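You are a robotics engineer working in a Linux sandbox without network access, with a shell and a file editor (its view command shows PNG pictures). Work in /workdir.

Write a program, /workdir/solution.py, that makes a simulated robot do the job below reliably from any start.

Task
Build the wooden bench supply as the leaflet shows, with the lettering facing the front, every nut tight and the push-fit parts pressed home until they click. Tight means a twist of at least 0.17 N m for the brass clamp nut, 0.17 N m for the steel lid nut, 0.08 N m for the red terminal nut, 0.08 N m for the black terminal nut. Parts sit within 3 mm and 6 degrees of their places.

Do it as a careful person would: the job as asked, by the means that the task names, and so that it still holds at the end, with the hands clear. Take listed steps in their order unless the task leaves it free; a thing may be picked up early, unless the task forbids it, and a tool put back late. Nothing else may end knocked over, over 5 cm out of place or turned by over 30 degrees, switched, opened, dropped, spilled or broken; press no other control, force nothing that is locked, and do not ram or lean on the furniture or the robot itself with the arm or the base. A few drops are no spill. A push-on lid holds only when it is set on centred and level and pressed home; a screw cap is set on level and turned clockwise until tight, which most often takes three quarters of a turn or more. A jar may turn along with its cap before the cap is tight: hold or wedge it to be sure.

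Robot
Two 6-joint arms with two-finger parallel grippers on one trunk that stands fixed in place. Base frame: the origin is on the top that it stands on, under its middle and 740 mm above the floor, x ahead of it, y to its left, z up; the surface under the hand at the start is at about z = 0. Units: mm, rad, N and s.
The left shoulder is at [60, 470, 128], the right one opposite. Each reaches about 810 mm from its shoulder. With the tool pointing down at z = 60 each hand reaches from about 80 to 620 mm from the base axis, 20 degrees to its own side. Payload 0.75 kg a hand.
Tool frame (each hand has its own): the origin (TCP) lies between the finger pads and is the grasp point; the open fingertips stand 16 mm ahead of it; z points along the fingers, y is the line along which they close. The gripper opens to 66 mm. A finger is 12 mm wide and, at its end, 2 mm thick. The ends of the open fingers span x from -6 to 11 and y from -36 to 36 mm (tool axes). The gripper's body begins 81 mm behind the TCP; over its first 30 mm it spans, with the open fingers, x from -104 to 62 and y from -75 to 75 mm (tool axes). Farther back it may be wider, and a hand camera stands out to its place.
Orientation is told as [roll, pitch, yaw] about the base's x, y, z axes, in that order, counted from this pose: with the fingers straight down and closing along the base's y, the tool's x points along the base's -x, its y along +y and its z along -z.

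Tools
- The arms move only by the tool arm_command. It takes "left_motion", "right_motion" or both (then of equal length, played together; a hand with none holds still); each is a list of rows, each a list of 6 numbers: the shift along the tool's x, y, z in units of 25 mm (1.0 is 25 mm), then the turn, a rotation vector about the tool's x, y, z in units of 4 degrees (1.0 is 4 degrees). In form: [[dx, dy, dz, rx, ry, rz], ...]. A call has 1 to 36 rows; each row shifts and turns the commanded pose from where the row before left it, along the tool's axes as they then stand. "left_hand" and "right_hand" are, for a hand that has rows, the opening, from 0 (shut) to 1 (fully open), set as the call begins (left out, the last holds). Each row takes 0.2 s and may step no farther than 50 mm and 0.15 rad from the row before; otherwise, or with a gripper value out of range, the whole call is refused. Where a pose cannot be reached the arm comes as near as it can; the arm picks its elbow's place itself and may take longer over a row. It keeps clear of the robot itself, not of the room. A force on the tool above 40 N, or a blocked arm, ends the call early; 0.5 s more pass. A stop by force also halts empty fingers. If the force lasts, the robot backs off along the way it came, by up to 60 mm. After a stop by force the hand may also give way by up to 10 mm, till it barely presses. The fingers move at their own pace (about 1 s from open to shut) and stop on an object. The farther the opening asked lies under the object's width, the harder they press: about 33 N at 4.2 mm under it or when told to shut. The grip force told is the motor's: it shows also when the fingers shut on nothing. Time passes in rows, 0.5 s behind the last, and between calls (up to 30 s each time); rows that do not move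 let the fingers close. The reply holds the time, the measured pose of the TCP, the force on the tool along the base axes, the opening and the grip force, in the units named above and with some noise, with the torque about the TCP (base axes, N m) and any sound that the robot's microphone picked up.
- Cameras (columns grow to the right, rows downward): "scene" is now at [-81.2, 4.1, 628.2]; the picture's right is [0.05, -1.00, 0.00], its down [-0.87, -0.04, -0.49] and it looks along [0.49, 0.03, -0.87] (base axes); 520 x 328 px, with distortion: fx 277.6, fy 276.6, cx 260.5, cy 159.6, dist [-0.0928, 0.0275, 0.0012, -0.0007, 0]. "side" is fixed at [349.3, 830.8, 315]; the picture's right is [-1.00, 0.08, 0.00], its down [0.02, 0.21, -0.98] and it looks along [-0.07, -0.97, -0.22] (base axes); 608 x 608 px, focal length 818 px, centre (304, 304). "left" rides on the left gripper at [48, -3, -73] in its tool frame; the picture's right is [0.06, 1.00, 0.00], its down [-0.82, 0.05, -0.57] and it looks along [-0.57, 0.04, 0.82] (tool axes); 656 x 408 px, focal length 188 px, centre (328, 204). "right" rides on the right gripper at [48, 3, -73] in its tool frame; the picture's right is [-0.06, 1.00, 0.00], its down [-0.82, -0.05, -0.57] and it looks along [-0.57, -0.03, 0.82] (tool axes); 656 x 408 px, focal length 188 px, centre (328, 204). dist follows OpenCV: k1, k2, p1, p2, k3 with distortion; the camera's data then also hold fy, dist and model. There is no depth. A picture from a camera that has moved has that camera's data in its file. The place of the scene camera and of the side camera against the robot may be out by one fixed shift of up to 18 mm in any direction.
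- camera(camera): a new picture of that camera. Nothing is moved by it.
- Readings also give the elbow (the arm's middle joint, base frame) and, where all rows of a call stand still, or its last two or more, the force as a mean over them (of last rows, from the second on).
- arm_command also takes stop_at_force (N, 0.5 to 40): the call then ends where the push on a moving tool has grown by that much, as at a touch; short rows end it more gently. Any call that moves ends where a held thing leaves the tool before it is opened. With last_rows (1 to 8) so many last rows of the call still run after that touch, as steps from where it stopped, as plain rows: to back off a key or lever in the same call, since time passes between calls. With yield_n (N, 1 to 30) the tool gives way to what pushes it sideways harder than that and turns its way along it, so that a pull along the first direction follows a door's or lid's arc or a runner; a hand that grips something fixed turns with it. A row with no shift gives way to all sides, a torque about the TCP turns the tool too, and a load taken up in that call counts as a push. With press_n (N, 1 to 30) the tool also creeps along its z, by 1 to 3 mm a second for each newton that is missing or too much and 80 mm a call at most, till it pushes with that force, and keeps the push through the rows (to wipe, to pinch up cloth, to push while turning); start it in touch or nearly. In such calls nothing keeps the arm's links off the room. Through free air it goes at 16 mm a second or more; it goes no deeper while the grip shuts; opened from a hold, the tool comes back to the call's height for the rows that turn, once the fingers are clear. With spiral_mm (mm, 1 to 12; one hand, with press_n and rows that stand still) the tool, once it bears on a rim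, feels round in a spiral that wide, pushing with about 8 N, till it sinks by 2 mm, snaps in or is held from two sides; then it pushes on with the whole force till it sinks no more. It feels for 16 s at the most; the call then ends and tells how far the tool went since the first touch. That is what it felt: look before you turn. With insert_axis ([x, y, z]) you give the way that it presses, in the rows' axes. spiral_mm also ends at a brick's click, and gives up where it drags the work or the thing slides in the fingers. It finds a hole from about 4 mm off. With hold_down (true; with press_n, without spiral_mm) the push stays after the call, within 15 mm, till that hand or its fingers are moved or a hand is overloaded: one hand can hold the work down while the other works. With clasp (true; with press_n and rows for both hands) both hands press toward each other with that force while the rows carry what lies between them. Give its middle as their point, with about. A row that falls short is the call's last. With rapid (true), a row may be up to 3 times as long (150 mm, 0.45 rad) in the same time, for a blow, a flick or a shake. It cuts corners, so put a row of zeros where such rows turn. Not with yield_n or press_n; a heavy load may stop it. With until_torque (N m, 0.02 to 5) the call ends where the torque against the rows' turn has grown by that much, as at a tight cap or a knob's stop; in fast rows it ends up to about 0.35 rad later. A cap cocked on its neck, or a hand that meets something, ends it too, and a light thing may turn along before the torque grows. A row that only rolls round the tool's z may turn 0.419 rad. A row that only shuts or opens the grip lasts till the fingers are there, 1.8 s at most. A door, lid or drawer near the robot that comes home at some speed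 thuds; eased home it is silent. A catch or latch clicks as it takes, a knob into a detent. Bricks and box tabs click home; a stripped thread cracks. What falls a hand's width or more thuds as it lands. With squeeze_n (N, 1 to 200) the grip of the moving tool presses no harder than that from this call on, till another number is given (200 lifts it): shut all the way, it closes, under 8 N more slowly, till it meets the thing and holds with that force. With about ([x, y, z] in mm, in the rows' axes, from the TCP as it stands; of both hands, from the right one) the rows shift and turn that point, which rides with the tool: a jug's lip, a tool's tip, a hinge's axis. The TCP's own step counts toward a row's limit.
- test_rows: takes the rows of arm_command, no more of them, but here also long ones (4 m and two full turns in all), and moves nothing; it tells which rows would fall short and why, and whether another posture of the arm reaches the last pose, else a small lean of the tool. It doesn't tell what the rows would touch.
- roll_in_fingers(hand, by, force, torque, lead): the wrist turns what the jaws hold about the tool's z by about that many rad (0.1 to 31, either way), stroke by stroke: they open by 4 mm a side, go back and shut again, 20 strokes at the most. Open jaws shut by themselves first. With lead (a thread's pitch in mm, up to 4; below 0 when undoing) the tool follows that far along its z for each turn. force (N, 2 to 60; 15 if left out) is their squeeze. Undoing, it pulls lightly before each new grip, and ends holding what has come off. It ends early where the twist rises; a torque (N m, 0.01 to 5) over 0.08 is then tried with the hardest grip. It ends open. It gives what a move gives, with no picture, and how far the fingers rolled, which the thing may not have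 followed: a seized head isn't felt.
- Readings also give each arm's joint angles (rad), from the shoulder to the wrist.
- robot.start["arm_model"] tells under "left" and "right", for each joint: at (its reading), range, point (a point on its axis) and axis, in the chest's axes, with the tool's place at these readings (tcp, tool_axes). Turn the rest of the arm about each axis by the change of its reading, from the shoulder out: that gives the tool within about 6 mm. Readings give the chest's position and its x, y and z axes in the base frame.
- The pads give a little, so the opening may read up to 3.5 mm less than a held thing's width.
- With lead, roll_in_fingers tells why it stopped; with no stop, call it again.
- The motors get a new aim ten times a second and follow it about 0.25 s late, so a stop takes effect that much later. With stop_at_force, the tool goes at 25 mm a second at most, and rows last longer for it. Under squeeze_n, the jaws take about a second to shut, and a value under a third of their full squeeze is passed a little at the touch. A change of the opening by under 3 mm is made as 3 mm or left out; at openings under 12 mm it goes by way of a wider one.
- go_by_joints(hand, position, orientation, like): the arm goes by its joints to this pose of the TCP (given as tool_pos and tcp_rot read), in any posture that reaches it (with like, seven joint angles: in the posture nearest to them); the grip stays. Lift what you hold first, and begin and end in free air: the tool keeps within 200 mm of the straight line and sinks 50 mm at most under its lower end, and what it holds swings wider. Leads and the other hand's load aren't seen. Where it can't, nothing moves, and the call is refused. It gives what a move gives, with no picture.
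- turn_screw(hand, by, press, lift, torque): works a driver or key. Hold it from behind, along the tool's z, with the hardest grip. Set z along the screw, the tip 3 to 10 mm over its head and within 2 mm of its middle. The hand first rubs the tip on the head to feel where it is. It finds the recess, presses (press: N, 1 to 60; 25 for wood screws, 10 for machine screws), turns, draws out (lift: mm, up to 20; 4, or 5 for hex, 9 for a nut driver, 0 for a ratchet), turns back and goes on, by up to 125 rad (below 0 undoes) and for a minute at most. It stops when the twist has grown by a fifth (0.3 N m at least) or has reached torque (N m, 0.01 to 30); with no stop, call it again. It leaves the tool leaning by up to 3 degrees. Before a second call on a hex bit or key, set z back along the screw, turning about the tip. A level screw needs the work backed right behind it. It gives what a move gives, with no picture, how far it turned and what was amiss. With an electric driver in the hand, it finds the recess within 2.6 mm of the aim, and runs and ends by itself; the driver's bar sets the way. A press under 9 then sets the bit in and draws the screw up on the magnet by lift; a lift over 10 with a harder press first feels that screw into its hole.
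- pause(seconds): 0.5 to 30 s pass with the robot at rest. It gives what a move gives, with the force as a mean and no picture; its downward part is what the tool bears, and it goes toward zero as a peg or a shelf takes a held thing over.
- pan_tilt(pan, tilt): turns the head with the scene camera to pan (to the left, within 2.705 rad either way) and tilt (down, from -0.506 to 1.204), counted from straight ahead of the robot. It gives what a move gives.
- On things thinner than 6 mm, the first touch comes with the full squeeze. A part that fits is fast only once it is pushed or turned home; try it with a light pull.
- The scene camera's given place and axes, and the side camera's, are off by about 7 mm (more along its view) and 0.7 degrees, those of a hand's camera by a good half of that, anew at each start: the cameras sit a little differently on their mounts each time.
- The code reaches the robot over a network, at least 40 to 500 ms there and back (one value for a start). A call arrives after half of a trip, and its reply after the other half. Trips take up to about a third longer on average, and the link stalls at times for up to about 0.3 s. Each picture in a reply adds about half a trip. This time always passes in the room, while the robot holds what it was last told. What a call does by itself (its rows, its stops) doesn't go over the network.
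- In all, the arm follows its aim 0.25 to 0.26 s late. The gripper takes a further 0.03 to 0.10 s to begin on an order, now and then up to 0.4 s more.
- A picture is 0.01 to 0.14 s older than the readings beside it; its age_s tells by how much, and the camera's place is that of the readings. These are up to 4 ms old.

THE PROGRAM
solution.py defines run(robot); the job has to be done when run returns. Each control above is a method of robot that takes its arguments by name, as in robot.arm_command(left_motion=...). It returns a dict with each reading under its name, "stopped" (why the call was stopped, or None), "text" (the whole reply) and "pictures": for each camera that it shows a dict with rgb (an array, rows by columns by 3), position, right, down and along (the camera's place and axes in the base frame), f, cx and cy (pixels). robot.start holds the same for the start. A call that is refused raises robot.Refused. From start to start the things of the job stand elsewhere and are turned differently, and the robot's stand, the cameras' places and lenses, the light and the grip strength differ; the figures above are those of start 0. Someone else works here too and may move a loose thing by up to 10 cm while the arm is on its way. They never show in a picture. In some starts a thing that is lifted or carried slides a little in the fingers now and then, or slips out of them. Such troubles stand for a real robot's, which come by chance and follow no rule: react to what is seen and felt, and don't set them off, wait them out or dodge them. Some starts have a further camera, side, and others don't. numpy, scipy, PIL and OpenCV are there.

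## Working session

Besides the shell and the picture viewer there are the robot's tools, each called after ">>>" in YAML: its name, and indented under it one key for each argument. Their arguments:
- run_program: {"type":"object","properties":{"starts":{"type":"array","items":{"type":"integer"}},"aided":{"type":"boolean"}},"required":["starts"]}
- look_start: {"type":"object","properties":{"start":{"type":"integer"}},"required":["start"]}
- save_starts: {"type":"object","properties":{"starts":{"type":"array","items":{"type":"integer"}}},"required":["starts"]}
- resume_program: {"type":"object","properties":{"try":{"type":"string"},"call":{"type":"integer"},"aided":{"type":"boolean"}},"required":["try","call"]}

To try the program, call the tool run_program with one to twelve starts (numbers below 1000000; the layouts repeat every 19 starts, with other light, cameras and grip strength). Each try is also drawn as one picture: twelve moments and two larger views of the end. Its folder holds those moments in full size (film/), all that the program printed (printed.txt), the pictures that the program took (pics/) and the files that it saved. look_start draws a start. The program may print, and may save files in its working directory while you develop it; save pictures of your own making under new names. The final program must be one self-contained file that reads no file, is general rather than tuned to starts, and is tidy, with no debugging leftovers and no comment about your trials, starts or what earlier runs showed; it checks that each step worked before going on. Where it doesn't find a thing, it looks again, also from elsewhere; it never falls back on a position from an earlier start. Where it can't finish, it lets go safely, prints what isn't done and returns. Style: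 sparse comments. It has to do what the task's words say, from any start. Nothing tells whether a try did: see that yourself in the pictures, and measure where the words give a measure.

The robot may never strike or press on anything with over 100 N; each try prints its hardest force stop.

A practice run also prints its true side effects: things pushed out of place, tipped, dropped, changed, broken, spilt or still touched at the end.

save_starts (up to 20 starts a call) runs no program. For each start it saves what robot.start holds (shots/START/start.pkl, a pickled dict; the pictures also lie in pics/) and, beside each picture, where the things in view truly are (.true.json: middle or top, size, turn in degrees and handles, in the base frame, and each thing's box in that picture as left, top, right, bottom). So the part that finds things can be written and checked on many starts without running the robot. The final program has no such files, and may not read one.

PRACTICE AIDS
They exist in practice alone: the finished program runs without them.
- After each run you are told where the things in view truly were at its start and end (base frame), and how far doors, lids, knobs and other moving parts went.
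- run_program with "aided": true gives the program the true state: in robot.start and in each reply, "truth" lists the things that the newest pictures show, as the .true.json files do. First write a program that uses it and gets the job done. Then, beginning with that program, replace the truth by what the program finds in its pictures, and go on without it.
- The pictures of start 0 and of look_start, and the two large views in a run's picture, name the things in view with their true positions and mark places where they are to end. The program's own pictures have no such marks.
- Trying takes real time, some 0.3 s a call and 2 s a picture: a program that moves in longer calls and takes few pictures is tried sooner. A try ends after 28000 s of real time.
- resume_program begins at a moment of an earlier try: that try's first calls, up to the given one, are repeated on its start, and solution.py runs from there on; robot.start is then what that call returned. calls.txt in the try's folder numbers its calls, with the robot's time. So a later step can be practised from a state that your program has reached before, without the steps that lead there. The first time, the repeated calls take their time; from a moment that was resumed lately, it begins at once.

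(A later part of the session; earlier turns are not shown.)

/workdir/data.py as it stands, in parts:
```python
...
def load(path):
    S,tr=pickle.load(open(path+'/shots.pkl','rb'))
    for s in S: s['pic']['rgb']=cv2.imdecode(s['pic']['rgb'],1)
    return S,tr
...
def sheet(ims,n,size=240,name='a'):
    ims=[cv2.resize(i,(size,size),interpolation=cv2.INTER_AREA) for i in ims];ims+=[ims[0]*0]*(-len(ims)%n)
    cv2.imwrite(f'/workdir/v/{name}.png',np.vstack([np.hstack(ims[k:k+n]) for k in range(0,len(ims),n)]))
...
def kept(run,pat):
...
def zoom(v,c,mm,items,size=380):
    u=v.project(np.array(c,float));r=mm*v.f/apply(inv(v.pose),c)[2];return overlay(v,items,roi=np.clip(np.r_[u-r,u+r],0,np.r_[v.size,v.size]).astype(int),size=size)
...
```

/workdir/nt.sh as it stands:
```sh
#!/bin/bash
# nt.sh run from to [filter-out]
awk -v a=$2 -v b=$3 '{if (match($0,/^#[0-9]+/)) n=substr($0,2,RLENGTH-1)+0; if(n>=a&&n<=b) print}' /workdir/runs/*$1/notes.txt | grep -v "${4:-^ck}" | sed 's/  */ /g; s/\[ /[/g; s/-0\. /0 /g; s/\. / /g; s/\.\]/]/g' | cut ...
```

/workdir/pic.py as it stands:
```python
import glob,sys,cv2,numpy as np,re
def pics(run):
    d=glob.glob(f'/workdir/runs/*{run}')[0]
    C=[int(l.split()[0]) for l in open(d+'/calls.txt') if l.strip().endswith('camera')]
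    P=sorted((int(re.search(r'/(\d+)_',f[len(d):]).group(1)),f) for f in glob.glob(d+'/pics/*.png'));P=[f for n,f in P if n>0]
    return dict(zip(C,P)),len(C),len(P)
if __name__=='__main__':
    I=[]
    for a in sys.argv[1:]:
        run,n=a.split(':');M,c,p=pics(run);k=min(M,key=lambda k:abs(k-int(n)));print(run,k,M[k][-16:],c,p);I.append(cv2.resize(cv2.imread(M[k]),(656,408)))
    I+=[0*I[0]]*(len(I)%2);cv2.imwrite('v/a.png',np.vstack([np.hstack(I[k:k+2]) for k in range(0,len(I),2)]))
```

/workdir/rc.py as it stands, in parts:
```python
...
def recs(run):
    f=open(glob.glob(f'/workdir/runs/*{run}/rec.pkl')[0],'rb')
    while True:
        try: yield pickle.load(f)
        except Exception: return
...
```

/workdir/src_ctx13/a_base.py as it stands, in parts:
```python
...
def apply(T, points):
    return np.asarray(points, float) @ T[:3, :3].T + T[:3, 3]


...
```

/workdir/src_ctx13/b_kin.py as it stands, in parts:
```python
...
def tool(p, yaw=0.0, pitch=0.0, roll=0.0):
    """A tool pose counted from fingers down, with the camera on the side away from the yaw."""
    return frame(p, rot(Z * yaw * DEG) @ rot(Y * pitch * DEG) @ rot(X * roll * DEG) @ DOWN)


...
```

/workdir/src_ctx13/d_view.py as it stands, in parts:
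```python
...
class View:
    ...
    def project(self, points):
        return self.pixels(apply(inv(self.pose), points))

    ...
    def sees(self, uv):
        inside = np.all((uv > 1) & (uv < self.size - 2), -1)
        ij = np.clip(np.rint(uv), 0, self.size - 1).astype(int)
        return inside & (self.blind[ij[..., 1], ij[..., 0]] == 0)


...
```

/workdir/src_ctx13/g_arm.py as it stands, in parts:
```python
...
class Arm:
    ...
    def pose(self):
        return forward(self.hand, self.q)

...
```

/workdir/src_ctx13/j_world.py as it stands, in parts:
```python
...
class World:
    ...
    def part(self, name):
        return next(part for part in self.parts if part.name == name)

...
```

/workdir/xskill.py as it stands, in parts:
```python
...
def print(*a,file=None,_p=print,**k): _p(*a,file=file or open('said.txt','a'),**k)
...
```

View /workdir/v/a.png

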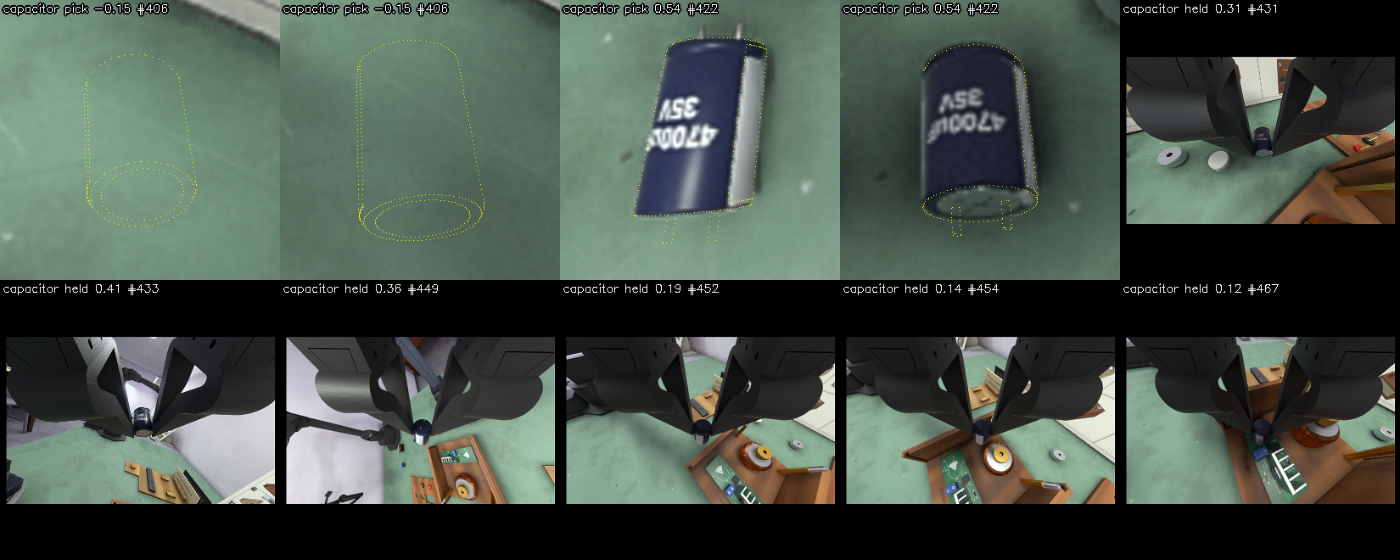

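```bash
cd /workdir && ./nt.sh 041_start164 1186 1352 "^ck\|hold\|track" | tail -90
```

```text
#1191 measure lid nut True 0.65 [-0.2 0.1 -0.2 0 0 -0.1]
#1200 fetch lid nut left True lean 0 [-1.3 0.2 -0.9 0 0.5 0 ]
#1205 close_in(2) [-27.7 -255.5 -81 1.4 2 -162.2]
#1206 dip 5.0 2 [-27.8 -255.9 -82.2] [1 4 9] 
#1209 put_down done
#1215 measure lid nut True 0.63 [0.6 1.9 0.4 0 0 0 ]
#1229 fetch lid nut right True lean 1 [-0.3 0.2 0.4 0 -0.1 0 ]
#1233 presented [4.8 -1 27.1 0 0.2 0.1] true 2 -3 26 yaw - tilt 1
#1240 close_in(6) [-0.8 0.3 16.5 0 -0.3 -0.1]
#1241 dip 4.7 2 [-1.9 0.1 15 ] [-7 -9 5] 
#1242 dip 0.5 2.5 2.5 [-3.3 0.1 14.4] [4 6 8] 
#1243 dip 2.0 5 0 [-4.4 0.1 13.7] [-1 -4 7] 
 seen [2.2 -1.9 12 -6.2 -20.5 -0.5] true -4 2 13 yaw - tilt 13
#1245 dip -5.0 [3.5 -1.5 15.9] [3 5 -1] 
#1248 close_in(3) [0.1 0.3 16.9 0.2 0.9 0 ]
#1249 dip 5.1 2 [-1.5 -0.9 12.2] [-4 -6 1] 
#1250 dip 0.5 2.5 2.5 [-1.7 -3.7 8.3] [1 3 5] 
 seen [-3.6 -4 8.5 0.1 0.2 0.9] true -9 1 11 yaw - tilt 9
#1252 dip -5.0 [-3.4 -4.7 9.4] [5 8 -1] 
#1255 close_in(3) [-1.5 0.9 18 -0.1 0.8 0 ]
#1256 dip 6.2 2 [-1.5 0.2 12 ] [-5 -8 4] 
#1257 dip 0.5 2.5 2.5 [-1.3 1.1 11 ] [-2 -3 6] 
#1258 dip 2.0 5 0 [-2.4 1 10.2] [-5 -5 11] 
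 seen [-2.8 1.3 12.1 0 -1 0 ] true -5 5 13 yaw - tilt 3
#1260 dip 2.0 8 1.5 [-6 3 8.8] [1 3 12] 
 seen [-4.9 2.4 10.6 -2.2 -10.6 0.2] true -7 7 11 yaw - tilt 19
#1262 dip -5.0 [0.2 3.9 11.9] [3 3 0] 
#1270 close_in(8) [-1.7 -0.7 16.7 0.2 0 0 ]
#1271 dip 4.9 2 [-2.1 -0.9 12.2] [0 0 4] 
#1272 dip 0.5 2.5 2.5 [-3.5 -0.2 12.3] [0 -3 3] 
#1273 dip 2.0 5 0 [-3.7 -0.4 12.3] [-2 -4 6] 
 seen [-3.9 -0.4 12.4 0.7 0.2 0.6] true -5 2 13 yaw - tilt 8
#1275 dip 2.0 8 1.5 [-7.8 -1.1 7.6] [0 -2 7] 
 seen [-8.3 -1.2 7.8 1 0.3 1.2] true -9 4 8 yaw - tilt 8
#1277 dip -5.0 [-7.3 -0.9 10.1] [6 9 -2] 
#1280 close_in(3) [-0.5 -1.4 17 -0.2 0.5 0.1]
#1281 dip 5.2 2 [-0.4 -0.8 12.7] [0 -2 3] 
#1282 dip 0.5 2.5 2.5 [-2.7 -3.5 12.7] [0 1 2] 
#1283 dip 2.0 5 0 [-3.7 -3.7 12.4] [-3 -6 6] 
#1284 dip 2.0 6 2 [-6.6 -3.5 8.3] [-2 -1 5] 
 seen [-8.1 -3.5 8.4 0.1 1.2 0.7] true -10 1 9 yaw - tilt 8
#1286 dip -5.0 [-7.1 -4.8 9.7] [4 8 -3] 
 ! case moved [0 -1 -2] by call 1287
#1294 close_in(8) [0.4 -1.4 19.4 -0.3 1.1 -0.2]
#1295 dip 7.6 2 [0.7 -1.1 13.3] [-3 -3 3] 
#1296 dip 0.5 2.5 2.5 [0.6 0.6 9.2] [0 1 1] 
 seen [0.6 0.2 9.2 0.3 0 -0.3] true -0 -0 10 yaw - tilt 9
#1298 dip 6.0 2 0 [0.8 0.2 4.3] [-3 -4 3] 
#1299 dip 1.3 2 0 [0.8 0.1 4.2] [-5 -7 4] 
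#1300 dip 1.2 4 0 [1 0 2.9] [-5 -7 8] 
#1300 lower done
#1303 nut at 3.3 [[81.0, 96.0], [78.0, 93.0]]
 ! case moved [6 7 5] by call 1304
 ! case moved [4 -12 -6] by call 1305
 ! case moved [5 -12 7] by call 1307
#1311 TROUBLE the lid nut slipped out of the fingers
 ! case moved [12 -20 11] by call 1314
#1331 find_case done
#1331 TROUBLE the case was not seen where it had been
#1340 measure lid nut True 0.49 [-0.8 -1.3 0.4 1.5 -1 0 ]
 ! case moved [2 -8 -6] by call 1348
#1349 fetch lid nut right True lean 7 [2.2 0.1 0 0.1 10.2 0 ]
 ! case moved [-209 129 -40] by call 1350
#1350 ! stopped in row 17 (right hand): the force on the tool passed its limit at 56 N (the readings are from after the 
#1350 TROUBLE the right arm was stopped on its way
```

```bash
cd /workdir && ./nt.sh 041_start157 1240 1372 "^ck\|hold\|track"
```

```text
#1243 close_in(8) [0.6 -0.7 11.5 -0.2 0.6 0.1]
#1244 dip 7.3 2 [0.7 -0.2 8.1] [-2 -2 22] 
#1245 dip 0.5 2.5 2.5 [1 -2.1 5.2] [0 3 19] 
#1246 dip 2.0 5 0 [1.1 -2.6 3.9] [0 2 22] 
 seen [1.4 -2.1 11.7 0 0.9 0.1] 
#1248 dip -5.0 [1.2 -1.9 11.6] [1 4 6] 
#1256 close_in(8) [-0.9 2.2 -0.2 0.6 1.2 0 ]
#1257 dip 1.0 2 [-0.8 2.2 -0.3] [-1 -1 8] 
 seen [-0.5 2.6 3.4 0.3 1 -0.2] 
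#1259 dip -5.0 [-0.6 3.4 3.9] [1 6 -1] 
#1267 close_in(8) [-1.7 -0.6 9.4 -0.1 -1.1 0 ]
#1268 dip 5.2 2 [-1.8 -1.9 8.6] [-1 -6 10] 
#1269 dip 0.5 2.5 2.5 [-1.7 -1.1 3.5] [2 4 12] 
 seen [-2.2 -0.7 -0.8 0 -1.1 0.5] 
#1271 dip -5.0 [-2.4 -0.7 -0.6] [4 11 -1] 
#1275 close_in(4) [-0.2 -1.2 8.8 -0.3 -1 0.1]
#1276 dip 4.6 2 [0.1 -1.9 2.9] [0 -3 1] 
 seen [0.1 -2.1 3 -0.4 -0.8 -0.2] 
#1277 lower done
 ! case moved [-2 6 -4] by call 1279
#1279 roll 1.51 lag 0.006 tw 0.01 [6.8 -1.3 1.5] [-1 -2 5] 14.2 
#1282 nut at -0.6 []
#1288 nut at 2.8 []
#1292 TROUBLE the red nut slipped out of the fingers
#1301 TROUBLE the red nut is not on its seat
#1315 find done
#1320 measure red nut True 0.40 [2.2 1.5 3.2 7.1 -9.9 -0.1]
#1329 fetch red nut left True lean 8 [-1 -0.1 -5.2 0 -0.1 0 ]
#1333 presented [-0.8 -0.8 18.4 -0.2 -0.2 0.5] 
#1342 close_in(8) [-0.1 2.1 12.7 -0.1 0.9 -0.2]
#1343 dip 8.5 2 [0.8 -0.6 -4.6] [0 -3 24] 
 seen [0.9 -5 -4.5 -2 0.5 -0.1] 
#1345 dip -5.0 [0.9 -5.1 -4.4] [1 -3 14] 
#1348 close_in(3) [-0.1 0.3 8.3 1 0.2 0.1]
#1349 dip 4.1 2 [1 -1 0.8] [-2 2 -0] 
 seen [1.3 -2 2.4 -0.2 -0.4 0.2] 
#1351 dip -5.0 [1.9 -2.1 4.6] [0 -2 -3] 
#1354 close_in(3) [-1.6 0.2 8.5 0.6 0.3 0.1]
#1355 dip 4.3 2 [-1.5 0 2.3] [-2 5 -1] 
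 seen [-1.5 -0.1 1.9 0 0.1 0.1] 
#1356 lower done
#1359 nut at 1.4 []
#1362 TROUBLE the red nut slipped out of the fingers
#1370 TROUBLE the red nut is not on its seat
```

```bash
cd /workdir && cat rc.py | head -20; python3 rc.py 041_start164 1298 1312; python3 pic.py 041_start164:1297 041_start164:1303 041_start164:1314 041_start164:1339
```

```text
import pickle,sys,glob,numpy as np
np.set_printoptions(precision=2,suppress=True,linewidth=200)
def recs(run):
    f=open(glob.glob(f'/workdir/runs/*{run}/rec.pkl')[0],'rb')
    while True:
        try: yield pickle.load(f)
        except Exception: return
if __name__=='__main__':
  for n,k,a,r in recs(sys.argv[1]):
    if int(sys.argv[2])<=n<=int(sys.argv[3]):
        h='left' if 'left_motion' in a else 'right'
        print(n,h[0],{x.replace(h+'_',''):(len(y) if x.endswith('motion') else round(y,2)) for x,y in a.items()},np.round(r[h+'_tool_pos']),'q6 %.2f'%r[h+'_joint angles'][-1],'gap',r[h+'_finger_gap'],r[h+'_grip_force'],np.round(r[h+'_ft_force']),r[h+'_wrist_torque'][2],(r['stopped'] or '')[:50])
1298 r {'motion': 6} [378. -38. 102.] q6 -2.36 gap 20.0 32.4 [-3. -4.  3.] 0.02 
1299 r {'motion': 4} [378. -38. 102.] q6 -2.36 gap 20.0 32.7 [-5. -7.  4.] 0.03 
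1300 r {'motion': 5} [378. -38. 100.] q6 -2.36 gap 20.0 32.7 [-5. -7.  8.] -0.01 
1301 r {'motion': 2} [378. -38. 100.] q6 -2.36 gap 20.0 32.9 [-1.  0.  1.] 0.04 
1302 r {'motion': 4, 'hand': np.float64(0.44)} [378. -37. 100.] q6 -2.80 gap 29.2 0.0 [-1. -1. -0.] -0.07 
1304 r {'motion': 36} [387. -35. 100.] q6 0.51 gap 29.2 0.1 [-5. -8. -1.] 0.12 
1305 r {'motion': 29} [372. -24. 110.] q6 3.03 gap 28.5 0.1 [-8. -4. -0.] 0.11 
1306 r {'motion': 6} [369. -29. 109.] q6 3.04 gap 28.1 0.0 [-1.  9.  1.] 0.01 
1307 r {'motion': 6} [382. -36. 109.] q6 3.03 gap 27.8 0.0 [-10.  -2.   2.] 0.08 
1308 r {'motion': 2} [382. -36. 110.] q6 3.03 gap 27.8 0.1 [-14.  -4.   9.] -0.01 
1309 r {'motion': 2} [383. -36. 110.] q6 3.04 gap 27.8 0.0 [-9.  1. 13.] -0.06 
1310 r {'motion': 2} [382. -36. 109.] q6 3.04 gap 27.8 0.1 [-14.  -4.  17.] -0.01 
1311 r {'motion': 7, 'hand': 0.0} [391. -42. 101.] q6 3.04 gap 0.0 26.0 [-3.  4. 18.] -0.07 
1312 r {'motion': 2} [392. -42. 101.] q6 3.04 gap 0.0 25.4 [-12.  -3.  13.] -0.03 
041_start164 1297 s/1365_right.png 306 306
041_start164 1303 s/1371_right.png 306 306
041_start164 1317 s/1385_right.png 306 306
041_start164 1338 s/1406_right.png 306 306
```

View /workdir/v/a.png

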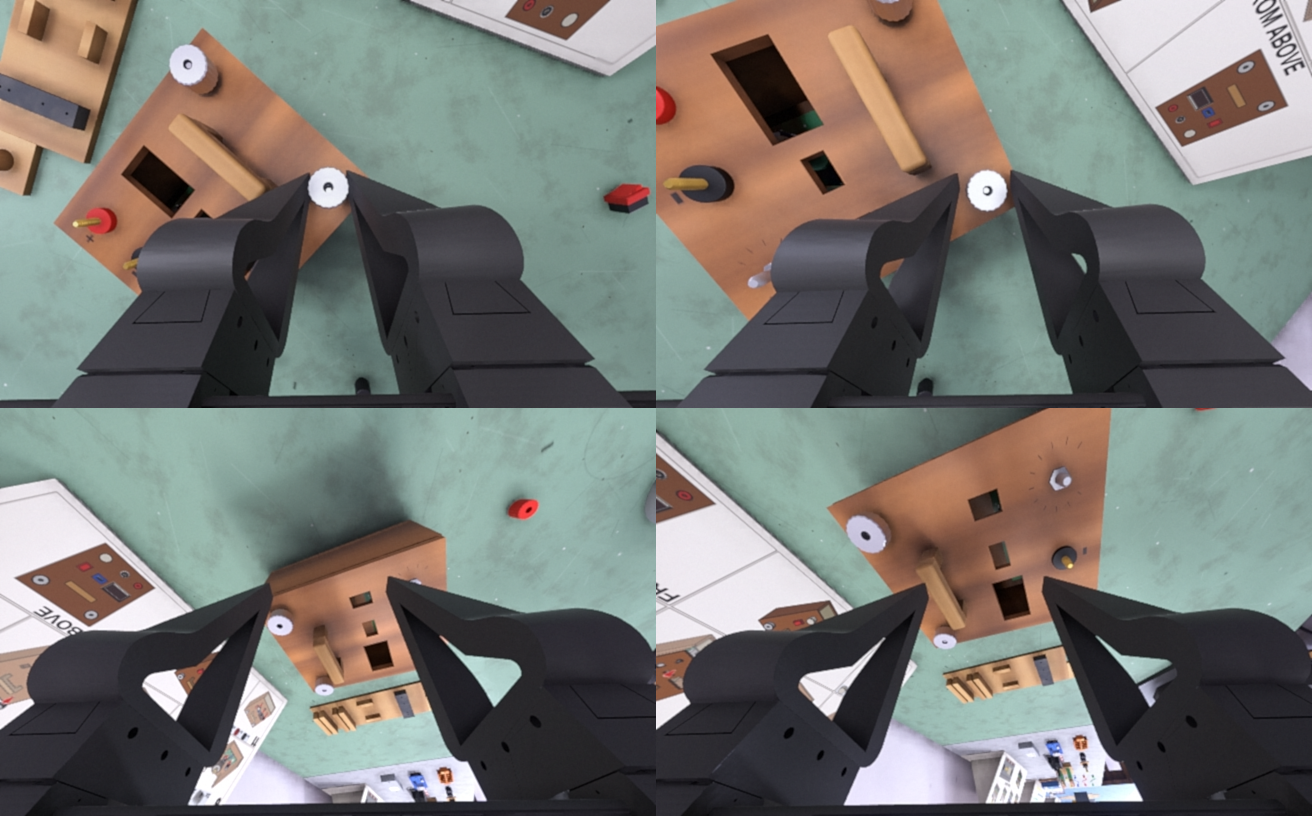

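```bash
cd /workdir && cat src/b_kin.py && python3 - <<'E'
from rc import *
for n,k,a,r in recs('041_start164'):
    if n in(1300,1302,1304,1305,1307): print(n,r['right_joint angles'],r['right_tcp_rot'])
import pickle
d=pickle.load(open('runs/041_start164/ck_held10.pkl','rb'));print(d['arms'][1]['offsets'])
E
./nt.sh 041_start164 1300 1350 | tail -32
```

```text
# ---------------------------------------------------------------- arm geometry

SIDE = {'left': -1, 'right': 1}
UPPER, CRANK, FORE, HAND = 305.94, 0.1974, 300.0, 199.8
JOINT_LOW = np.array([-3.05, -1.81, 0.035, -3.05, -1.83, -3.05])
JOINT_HIGH = np.array([3.05, 1.22, 3.10, 3.05, 2.199, 3.05])
OVERSTRETCHED, STRETCHED, FOLDED = 0.43, 0.6, 2.7
ELBOW_OUT = {'left': 150.0, 'right': 25.0}


def shoulder(hand):
    return np.array([60.0, -470.0 * SIDE[hand], 128.0])


def links(hand, q):
    """The frames behind each of the six joints; the last one is the tool's."""
    s = SIDE[hand]
    waist = frame(shoulder(hand), rot(Z * s * q[0]))
    upper = waist @ frame(R=rot(Y * q[1]))
    elbow = upper @ frame(UPPER * np.array([np.sin(CRANK), 0, np.cos(CRANK)]), rot(Y * q[2]))
    fore = elbow @ frame(Z * FORE, rot(Z * s * q[3]))
    wrist = fore @ frame(R=rot(Y * q[4]))
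    return waist, upper, elbow, fore, wrist, wrist @ frame(Z * HAND, rot(Z * s * q[5]))


def forward(hand, q):
    return links(hand, q)[-1]


def joints(hand, T):
    """Joint angles of the elbow-up posture for a tool pose, or None beyond the arm's length."""
    s = SIDE[hand]
    w = T[:3, 3] - HAND * T[:3, 2] - shoulder(hand)
    d = norm(w)
    if not 60 < d < UPPER + FORE - 0.5:
        return None
    turn = np.arctan2(w[1], w[0])
    upper = np.arctan2(np.hypot(w[0], w[1]), w[2]) - np.arccos((UPPER ** 2 + d ** 2 - FORE ** 2) / (2 * UPPER * d))
    fore = upper + np.arccos((d ** 2 - UPPER ** 2 - FORE ** 2) / (2 * UPPER * FORE))
    W = (rot(Z * turn) @ rot(Y * fore)).T @ T[:3, :3]
    return np.array([s * turn, upper - CRANK, fore - upper + CRANK, s * np.arctan2(W[1, 2], W[0, 2]),
                     np.arccos(np.clip(W[2, 2], -1, 1)), s * np.arctan2(W[2, 1], -W[2, 0])])


def elbow_room(hand, q):
    """How much farther the elbow may swing out, toward a wall beside the table."""
    return ELBOW_OUT[hand] + UPPER * np.sin(q[1] + CRANK) * np.sin(q[0])


def post_room(hand, T):
    """How much closer the forearm may come to the camera post."""
    start = shoulder(hand)[:2]
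    span = T[:2, 3] - HAND * T[:2, 2] - start
    return norm(start + span * np.clip(-(start @ span) / (span @ span), 0, 1)) - 55


def base_room(hand, T):
    """How much closer the gripper may come to the arm's own base."""
    tip, body = (apply(T, (0, 0, z)) - shoulder(hand) for z in (0, -100))
    return max(min(norm(tip[:2]) - 135, norm(body[:2]) - 165), body[2] - 90)


def slack(hand, T, stretched=STRETCHED):
    """How far a tool pose is from the arm's limits, in rad; below 0 it is out of reach."""
    q = joints(hand, T)
    if q is None:
        return -1.0
    return min((q - JOINT_LOW).min(), (JOINT_HIGH - q).min(), q[2] - stretched, FOLDED - q[2], q[4] - 0.25, 1.7 - abs(q[3]),
               elbow_room(hand, q) / 100, post_room(hand, T) / 300, base_room(hand, T) / 200)


def jacobian(hand, q):
    """How each joint shifts and turns the tool."""
    frames = links(hand, q)
    axes = np.array([T[:3, k] for T, k in zip(frames, (2, 1, 1, 2, 1, 2))])
    axes[[0, 3, 5]] *= SIDE[hand]
    return np.c_[np.cross(axes, frames[-1][:3, 3] - np.array([T[:3, 3] for T in frames])), axes].T


def tool(p, yaw=0.0, pitch=0.0, roll=0.0):
    """A tool pose counted from fingers down, with the camera on the side away from the yaw."""
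    return frame(p, rot(Z * yaw * DEG) @ rot(Y * pitch * DEG) @ rot(X * roll * DEG) @ DOWN)


def within_reach(hand, T, stretched=STRETCHED):
    """Leans the tool outward or inward about its point until the arm can hold it there."""
    out = unit(np.cross(T[:3, 3] - shoulder(hand), Z))
    for degrees in sorted(range(-58, 60, 2), key=abs):
        leaned = frame(T[:3, 3], rot(out * degrees * DEG) @ T[:3, :3])
        q = joints(hand, leaned)
        if q is not None and q[2] > stretched and q[4] < JOINT_HIGH[4] - 0.03 and elbow_room(hand, q) > 0:
            return leaned
    return T
1300 [1.063, 0.419, 0.0, 1.511, -0.466, 0.855, -2.356] [0.112, 0.52, -2.59]
1302 [1.063, 0.419, 0.0, 1.511, -0.461, 0.853, -2.798] [0.328, 0.422, -2.11]
1304 [1.004, 0.604, 0.0, 1.127, -0.223, 1.276, 0.506] [-0.133, -0.218, 0.562]
1305 [0.974, 0.747, 0.0, 0.819, -0.038, 1.595, 3.028] [0.037, -0.024, -2.056]
1307 [0.948, 0.742, 0.0, 0.831, -0.042, 1.602, 3.033] [0.037, -0.037, -2.087]
[-0.01 -0.   -0.    0.05 -0.04  0.04]
#1300 dip 1.2 4 0 [1 0 2.9] [-5 -7 8] 
#1300 lower done
#1303 track lid 0.42 n568 [-0.1 0.2 -0.2 -0.2 0.1 -0.1]
#1303 nut at 3.3 [[81.0, 96.0], [78.0, 93.0]]
 ! case moved [6 7 5] by call 1304
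 ! case moved [4 -12 -6] by call 1305
 ! case moved [5 -12 7] by call 1307
#1311 TROUBLE the lid nut slipped out of the fingers
 ! case moved [12 -20 11] by call 1314
#1331 find_case done
#1331 TROUBLE the case was not seen where it had been
#1340 measure lid nut True 0.49 [-0.8 -1.3 0.4 1.5 -1 0 ]
 ! case moved [2 -8 -6] by call 1348
#1349 hold 0.59 [2 0.1 0.3 0.1 10.2 0 ] 20.4
#1349 fetch lid nut right True lean 7 [2.2 0.1 0 0.1 10.2 0 ]
 ! case moved [-209 129 -40] by call 1350
#1350 ! stopped in row 17 (right hand): the force on the tool passed its limit at 56 N (the readings are from after the 
#1350 TROUBLE the right arm was stopped on its way
```

```bash
cd /workdir && ./nt.sh 041_start157 1217 1245; python3 rc.py 041_start157 1234 1258; python3 pic.py 041_start157:1235 041_start157:1247 041_start157:1258 041_start157:1277 041_start157:1282 041_start157:1344
```

```text
#1222 measure red nut True 0.55 [-0.3 0.6 1.1 0 0 0 ]
#1230 hold 0.58 [1.4 0.1 -0.3 0.1 1 0 ] 15.8
#1230 fetch red nut right True lean 1 [-0.4 0.1 -1.9 0.1 0.7 0 ]
#1232 hold 0.60 [0.4 0.1 -0.3 0 0.9 0 ] 15.8
#1232 track case 0.50 n582 [-0.4 1.3 -0.3 -0.1 0.1 0.4]
#1234 hold 0.58 [0.2 0 -0.2 0 0.5 0 ] 15.8
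#1234 track lid 0.46 n1184 [0.1 0.3 -0.1 -0.2 0 0.1]
#1234 presented [-1.7 -0.5 20.6 -0.6 0.1 -0.2] 
#1243 close_in(8) [0.6 -0.7 11.5 -0.2 0.6 0.1]
#1244 dip 7.3 2 [0.7 -0.2 8.1] [-2 -2 22] 
#1245 dip 0.5 2.5 2.5 [1 -2.1 5.2] [0 3 19] 
1235 r {'motion': 3} [202.  22. 121.] q6 -2.75 gap 15.8 32.2 [-0. -4.  0.] -0.02 
1236 r {'motion': 2} [202.  22. 122.] q6 -2.75 gap 15.8 32.3 [ 3. 10.  2.] -0.05 
1237 r {'motion': 2} [201.  22. 119.] q6 -2.75 gap 15.8 32.1 [1. 3. 9.] 0.04 
1238 r {'motion': 2} [201.  22. 119.] q6 -2.75 gap 15.8 31.8 [1. 1. 9.] 0.04 
1239 r {'motion': 2} [200.  22. 119.] q6 -2.75 gap 15.8 32.2 [ 1. -1.  9.] 0.04 
1240 r {'motion': 2} [200.  22. 119.] q6 -2.75 gap 15.8 32.1 [-1. -4.  9.] 0.06 
1241 r {'motion': 2} [200.  22. 119.] q6 -2.74 gap 15.8 32.4 [-0.  1. 12.] 0.07 
1242 r {'motion': 2} [200.  22. 119.] q6 -2.74 gap 15.8 31.8 [-1. -4. 14.] 0.02 
1243 r {'motion': 2} [200.  22. 119.] q6 -2.74 gap 15.8 31.6 [-0.  1. 18.] -0.08 
1244 r {'motion': 6} [200.  22. 116.] q6 -2.74 gap 15.9 31.8 [-2. -2. 22.] 0.0 
1245 r {'motion': 24} [201.  24. 113.] q6 -2.74 gap 15.3 32.3 [ 0.  3. 19.] -0.06 
1246 r {'motion': 6} [201.  24. 112.] q6 -2.74 gap 15.2 31.7 [-0.  2. 22.] -0.02 
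1248 r {'motion': 4} [201.  24. 112.] q6 -2.74 gap 15.2 32.0 [1. 4. 6.] -0.01 
1249 r {'motion': 2} [201.  24. 111.] q6 -2.74 gap 15.2 31.5 [ 1.  6. 11.] -0.06 
1250 r {'motion': 2} [201.  24. 111.] q6 -2.74 gap 15.2 31.9 [-0. -2. 16.] -0.03 
1251 r {'motion': 2} [201.  23. 111.] q6 -2.75 gap 15.2 32.3 [-1. -1. 18.] -0.07 
1252 r {'motion': 2} [201.  23. 110.] q6 -2.75 gap 15.3 32.3 [-2. -0. 18.] 0.06 
1253 r {'motion': 2} [200.  22. 109.] q6 -2.75 gap 15.2 31.9 [-2.  1. 18.] 0.06 
1254 r {'motion': 2} [201.  20.  99.] q6 -2.73 gap 15.4 31.5 [-1.  2. 15.] 0.06 
1255 r {'motion': 2} [201.  20. 100.] q6 -2.74 gap 15.2 32.0 [ 2. 10.  5.] -0.06 
1256 r {'motion': 2} [201.  20. 100.] q6 -2.74 gap 15.2 32.6 [ 3. 12.  1.] -0.08 
1257 r {'motion': 3} [201.  20. 100.] q6 -2.74 gap 15.2 32.3 [-1. -1.  8.] 0.01 
041_start157 1234 s/1299_right.png 300 300
041_start157 1247 s/1312_right.png 300 300
041_start157 1258 s/1324_right.png 300 300
041_start157 1277 s/1343_right.png 300 300
041_start157 1282 s/1348_right.png 300 300
041_start157 1344 cs/1411_left.png 300 300
```

View /workdir/v/a.png

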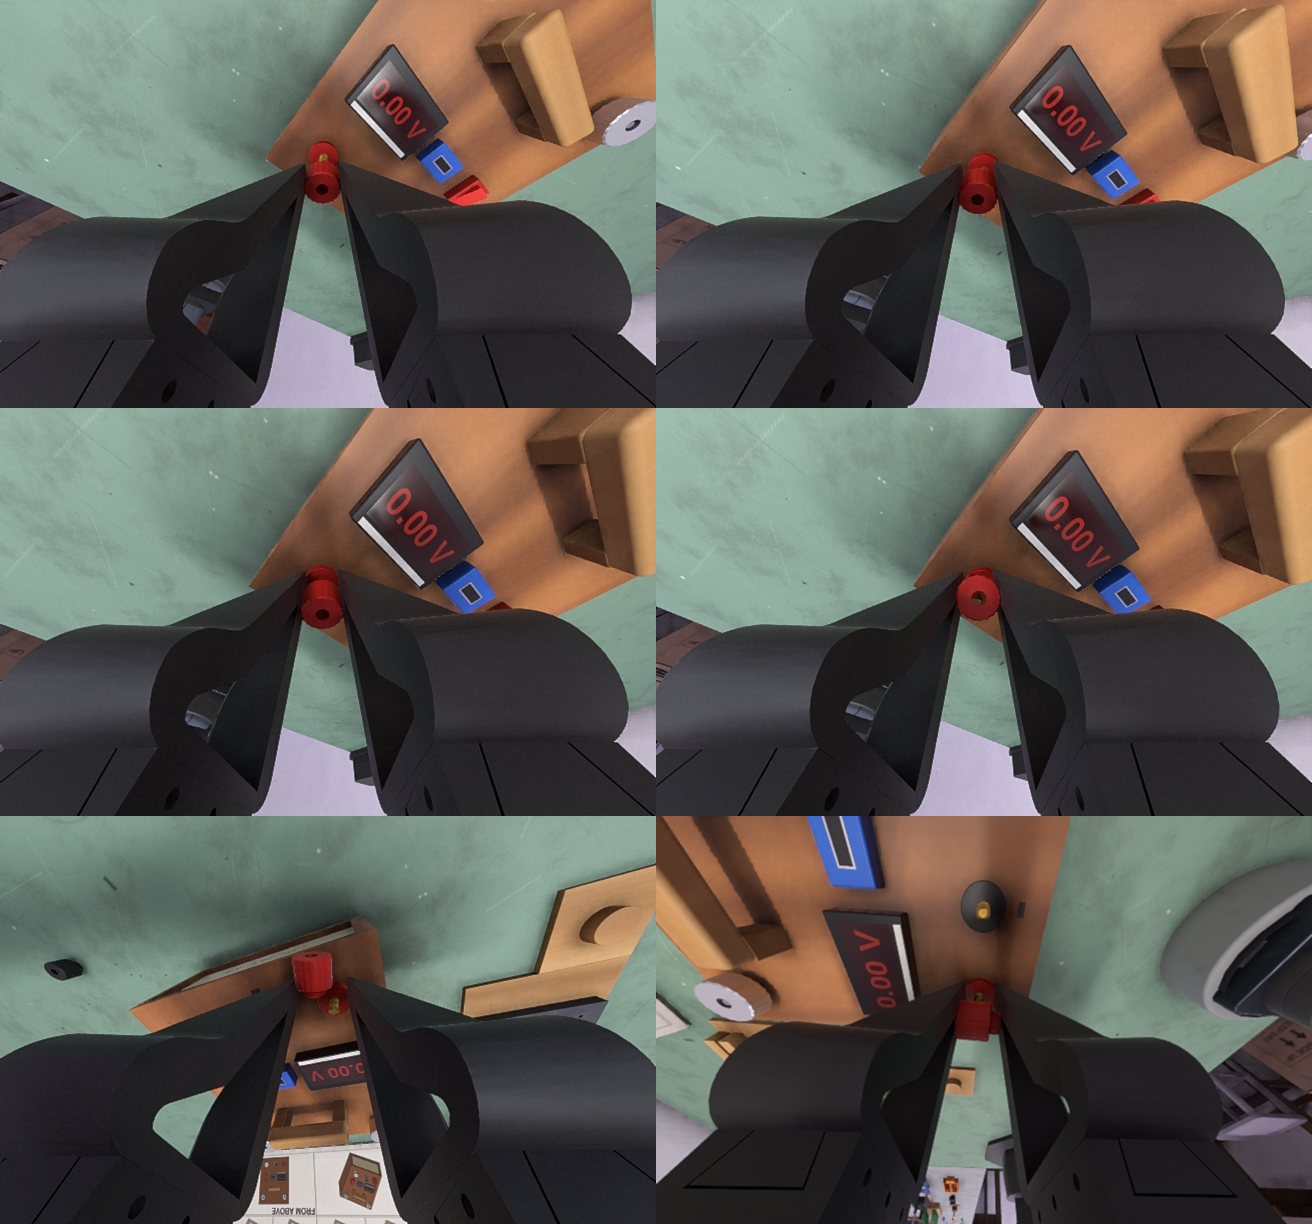

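```bash
cd /workdir && cat > t.py <<'E'
from data import *
ims=[]
for run,pat in (('041_start157','measure_knob'),('041_start157','hold_switch'),('041_start152','hold_switch'),('041_start164','hold_lid_nut'),('041_start154','hold_switch')):
    K=kept(run,pat)
    for d in K[-3:]:
        W=d['W'];lid=W.part('lid');v=d['views'][-1]
        for x in(-48,-8):
            c=apply(lid.pose,(x,-58,10))
            if v.sees(v.project(c)): ims.append(zoom(v,c,22,[(lid.shape,lid.pose)]))
print(len(ims));sheet(ims[:15],5,280)
E
python3 t.py; grep -h -A3 "presented" runs/041_start15[2456]/notes.txt | grep -A3 "presented.*\] $" | cut -c1-110
```

```text
6
#1204 presented [ 1.3  0.1 19.7 -0.2  0.3  0.5] 
#1213   close_in(8) [ 0.2 -0.   5.6 -0.2  0.1  0.1]
#1214      dip 1.4 2 [ 0.2 -0.2  5.6] [-2.  1.  8.] 
#1215      dip 0.5 2.5 2.5 [ 0.4 -0.4  5.6] [-0.  0.  9.] 
--
#1338 presented [ 1.1  0.8 17.8 -0.1  0.1  0.3] 
#1347   close_in(8) [ 0.1 -0.2  9.2 -0.4 -0.  -0. ]
#1348      dip 5.0 2 [-0.3 -0.2  5.6] [-2. -6.  5.] 
#1349      dip 0.5 2.5 2.5 [-0.3 -0.3  5.5] [-2. -2.  6.] 
--
#1459 presented [ 1.6  2.2 20.4 -0.6 -0.3  0.2] 
#1463   close_in(3) [-0.1  0.   7.6  0.2 -0.2 -0.1]
#1464      dip 3.4 2 [-0.2  0.2  6. ] [-3. -5.  5.] 
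#1465      dip 0.5 2.5 2.5 [-0.2  0.3  5.8] [ 0.  2. 10.] 
--
#1594 presented [-0.1  1.1 21.4  0.4  0.1  0.5] 
#1598   close_in(3) [-0.5  0.3  8.1 -0.1  0.5  0. ]
#1599      dip 3.9 2 [-0.3  0.1  5.8] [-3. -3.  5.] 
#1600      dip 0.5 2.5 2.5 [-0.2  0.1  5.5] [-0.  1. 11.] 
--
#1459 presented [ 1.8 -3.4 18.6  0.2 -0.2  0.1] 
#1462   close_in(2) [-0.2 -0.2  8.3 -0.3  0.  -0. ]
#1463      dip 4.1 2 [-0.2 -1.   5.2] [-1.  2.  5.] 
#1464      dip 0.5 2.5 2.5 [-0.2 -1.   5. ] [ 1. -4.  6.] 
--
#1600 presented [ 1.2  0.5 21.4  0.2  0.6  0.4] 
#1604   close_in(3) [-0.6  0.2  7.3 -0.7 -0.4  0.2]
#1605      dip 3.1 2 [0.2 0.4 5. ] [-4. -8.  4.] 
#1606      dip 0.5 2.5 2.5 [0.3 0.4 4.8] [-0.  2.  9.] 
--
#1332 presented [-1.9 -2.  22.2  0.1  0.3  0.4] 
#1341   close_in(8) [ 0.3 -1.1  6.8  0.3 -0.1  0.1]
#1342      dip 2.6 2 [ 0.  -0.4  5. ] [-1.  4.  4.] 
#1343      dip 0.5 2.5 2.5 [-0.3 -0.5  4.8] [ 2. -3.  7.] 
--
#1460 presented [ 1.6  0.9 20.  -0.2 -0.1  0.2] 
#1468   close_in(7) [-0.1 -0.1  8.  -0.3  0.2 -0.5]
#1469      dip 3.8 2 [ 0.2 -0.1  5.3] [-1.  1.  5.] 
#1470      dip 0.5 2.5 2.5 [0.6 0.5 5.2] [-2. -0.  5.] 
```

View /workdir/v/a.png

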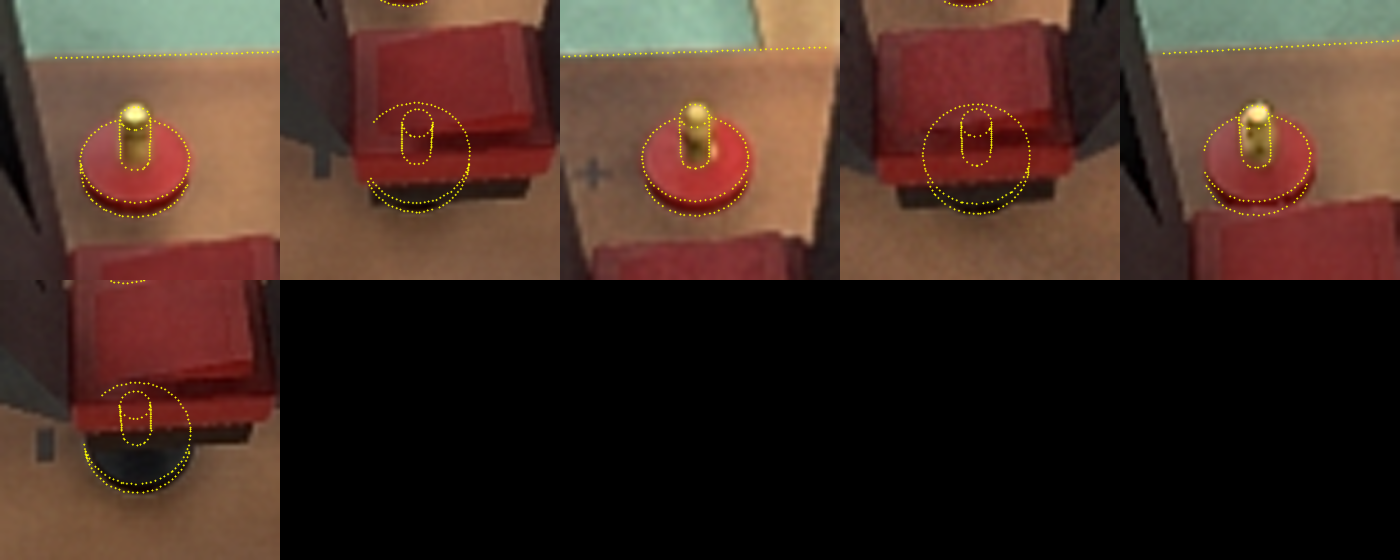

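```bash
cd /workdir && cat > t.py <<'E'
from data import *
ims=[]
for run,pat in (('041_start157','hold_red'),('041_start152','hold_red'),('041_start157','hold_black')):
    K=kept(run,pat)
    sel=K[2:12] if 'red' in pat and '157' in run else K[2:4] if '152' in run else K[2:5]
    for d in sel:
        W=d['W'];lid=W.part('lid');v=d['views'][-1];p=d['part']
        c=apply(v.tool,(0,0,18));im=zoom(v,c,26,[(p.shape,v.tool@d['local']),(lid.shape,lid.pose)]);cv2.putText(im,run[-3:]+' '+d['file'][:4],(5,20),0,.7,(255,255,255),2);ims.append(im)
        print(run,d['file'],d['local'][:3,3].round(1),lid.pose[2,3].round(1),v.tool[2,3].round(1))
print(len(ims));sheet(ims[:15],5,280)
E
python3 t.py; ./nt.sh 041_start157 1514 1570 "^ck\|hold\|track" | head -40
```

```text
041_start157 1234_hold_red_nut [ 0.2  0.2 18.6] 78.5 126.8
041_start157 1247_hold_red_nut [-0.6  0.2 11.4] 78.4 110.1
041_start157 1258_hold_red_nut [-1.9  0.3  8. ] 77.8 98.5
041_start157 1270_hold_red_nut [-0.4  0.4 12. ] 77.6 98.0
041_start157 1277_hold_red_nut [-0.4  0.4 12.1] 77.5 102.0
041_start157 1329_hold_red_nut [-1.  -0.1 15.8] 78.8 126.5
041_start157 1331_hold_red_nut [-1.  -0.1 15.8] 78.8 141.1
041_start157 1333_hold_red_nut [-1.1 -0.1 15.8] 78.2 122.0
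041_start157 1344_hold_red_nut [-5.5 -0.1 15.5] 78.6 98.9
041_start157 1350_hold_red_nut [-6.6 -0.  14. ] 78.4 104.2
041_start152 1204_hold_red_nut [ 1.  -0.  20.5] 78.4 127.5
041_start152 1217_hold_red_nut [ 1.  -0.  20.6] 78.3 113.3
041_start157 1534_hold_black_nut [ 0.8  0.2 19.7] 78.8 126.5
041_start157 1542_hold_black_nut [ 0.9  0.2 19.6] 78.4 112.4
14
#1514 dip 0.5 2.5 2.5 [0.5 -3.2 6 ] [0 -2 6] 
#1522 measure black nut True 0.67 [-0.4 0.5 1.1 -0.1 0 0 ]
#1530 fetch black nut right True lean 1 [0.7 0.1 -1.3 0 0.4 0 ]
#1534 presented [0.2 0.9 18.9 -0.4 0.6 0.2] 
#1538 close_in(3) [-0.1 -0.4 8 -0.2 -0.1 0 ]
#1539 dip 3.8 2 [-0.6 -0.1 4.7] [-2 -3 4] 
#1540 dip 0.5 2.5 2.5 [-0.6 0 4.5] [-1 2 8] 
#1541 dip 2.0 5 0 [-0.6 -0.2 4.5] [-1 -2 10] 
 seen [-1.1 -0.4 5.1 0.1 -0.2 -0.2] 
#1542 lower done
#1544 roll 2.79 lag 0.010 tw 0.09 [0 -0.8 3.3] [1 2 12] 15.3 
#1547 nut at 3.6 []
#1551 roll 2.80 lag 0.004 tw 0.11 [-0.3 0.1 1.5] [1 0 10] 15.2 
#1554 nut at 3.0 []
#1559 roll 1.64 lag 0.004 tw 0.11 [0.5 0.5 0.9] [0 -3 2] 15.3 
#1560 roll 2.14 lag 0.004 tw 0.05 [0.4 0.1 0.9] [0 -3 1] 15.3 
#1561 roll 2.63 lag 0.007 tw 0.11 [0 0 0.8] [0 -3 2] 15.3 
#1564 nut at 2.7 []
#1570 roll -0.49 lag 0.008 tw 0.08 [-0.4 0.7 2.6] [0 -6 4] 15.8 
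```

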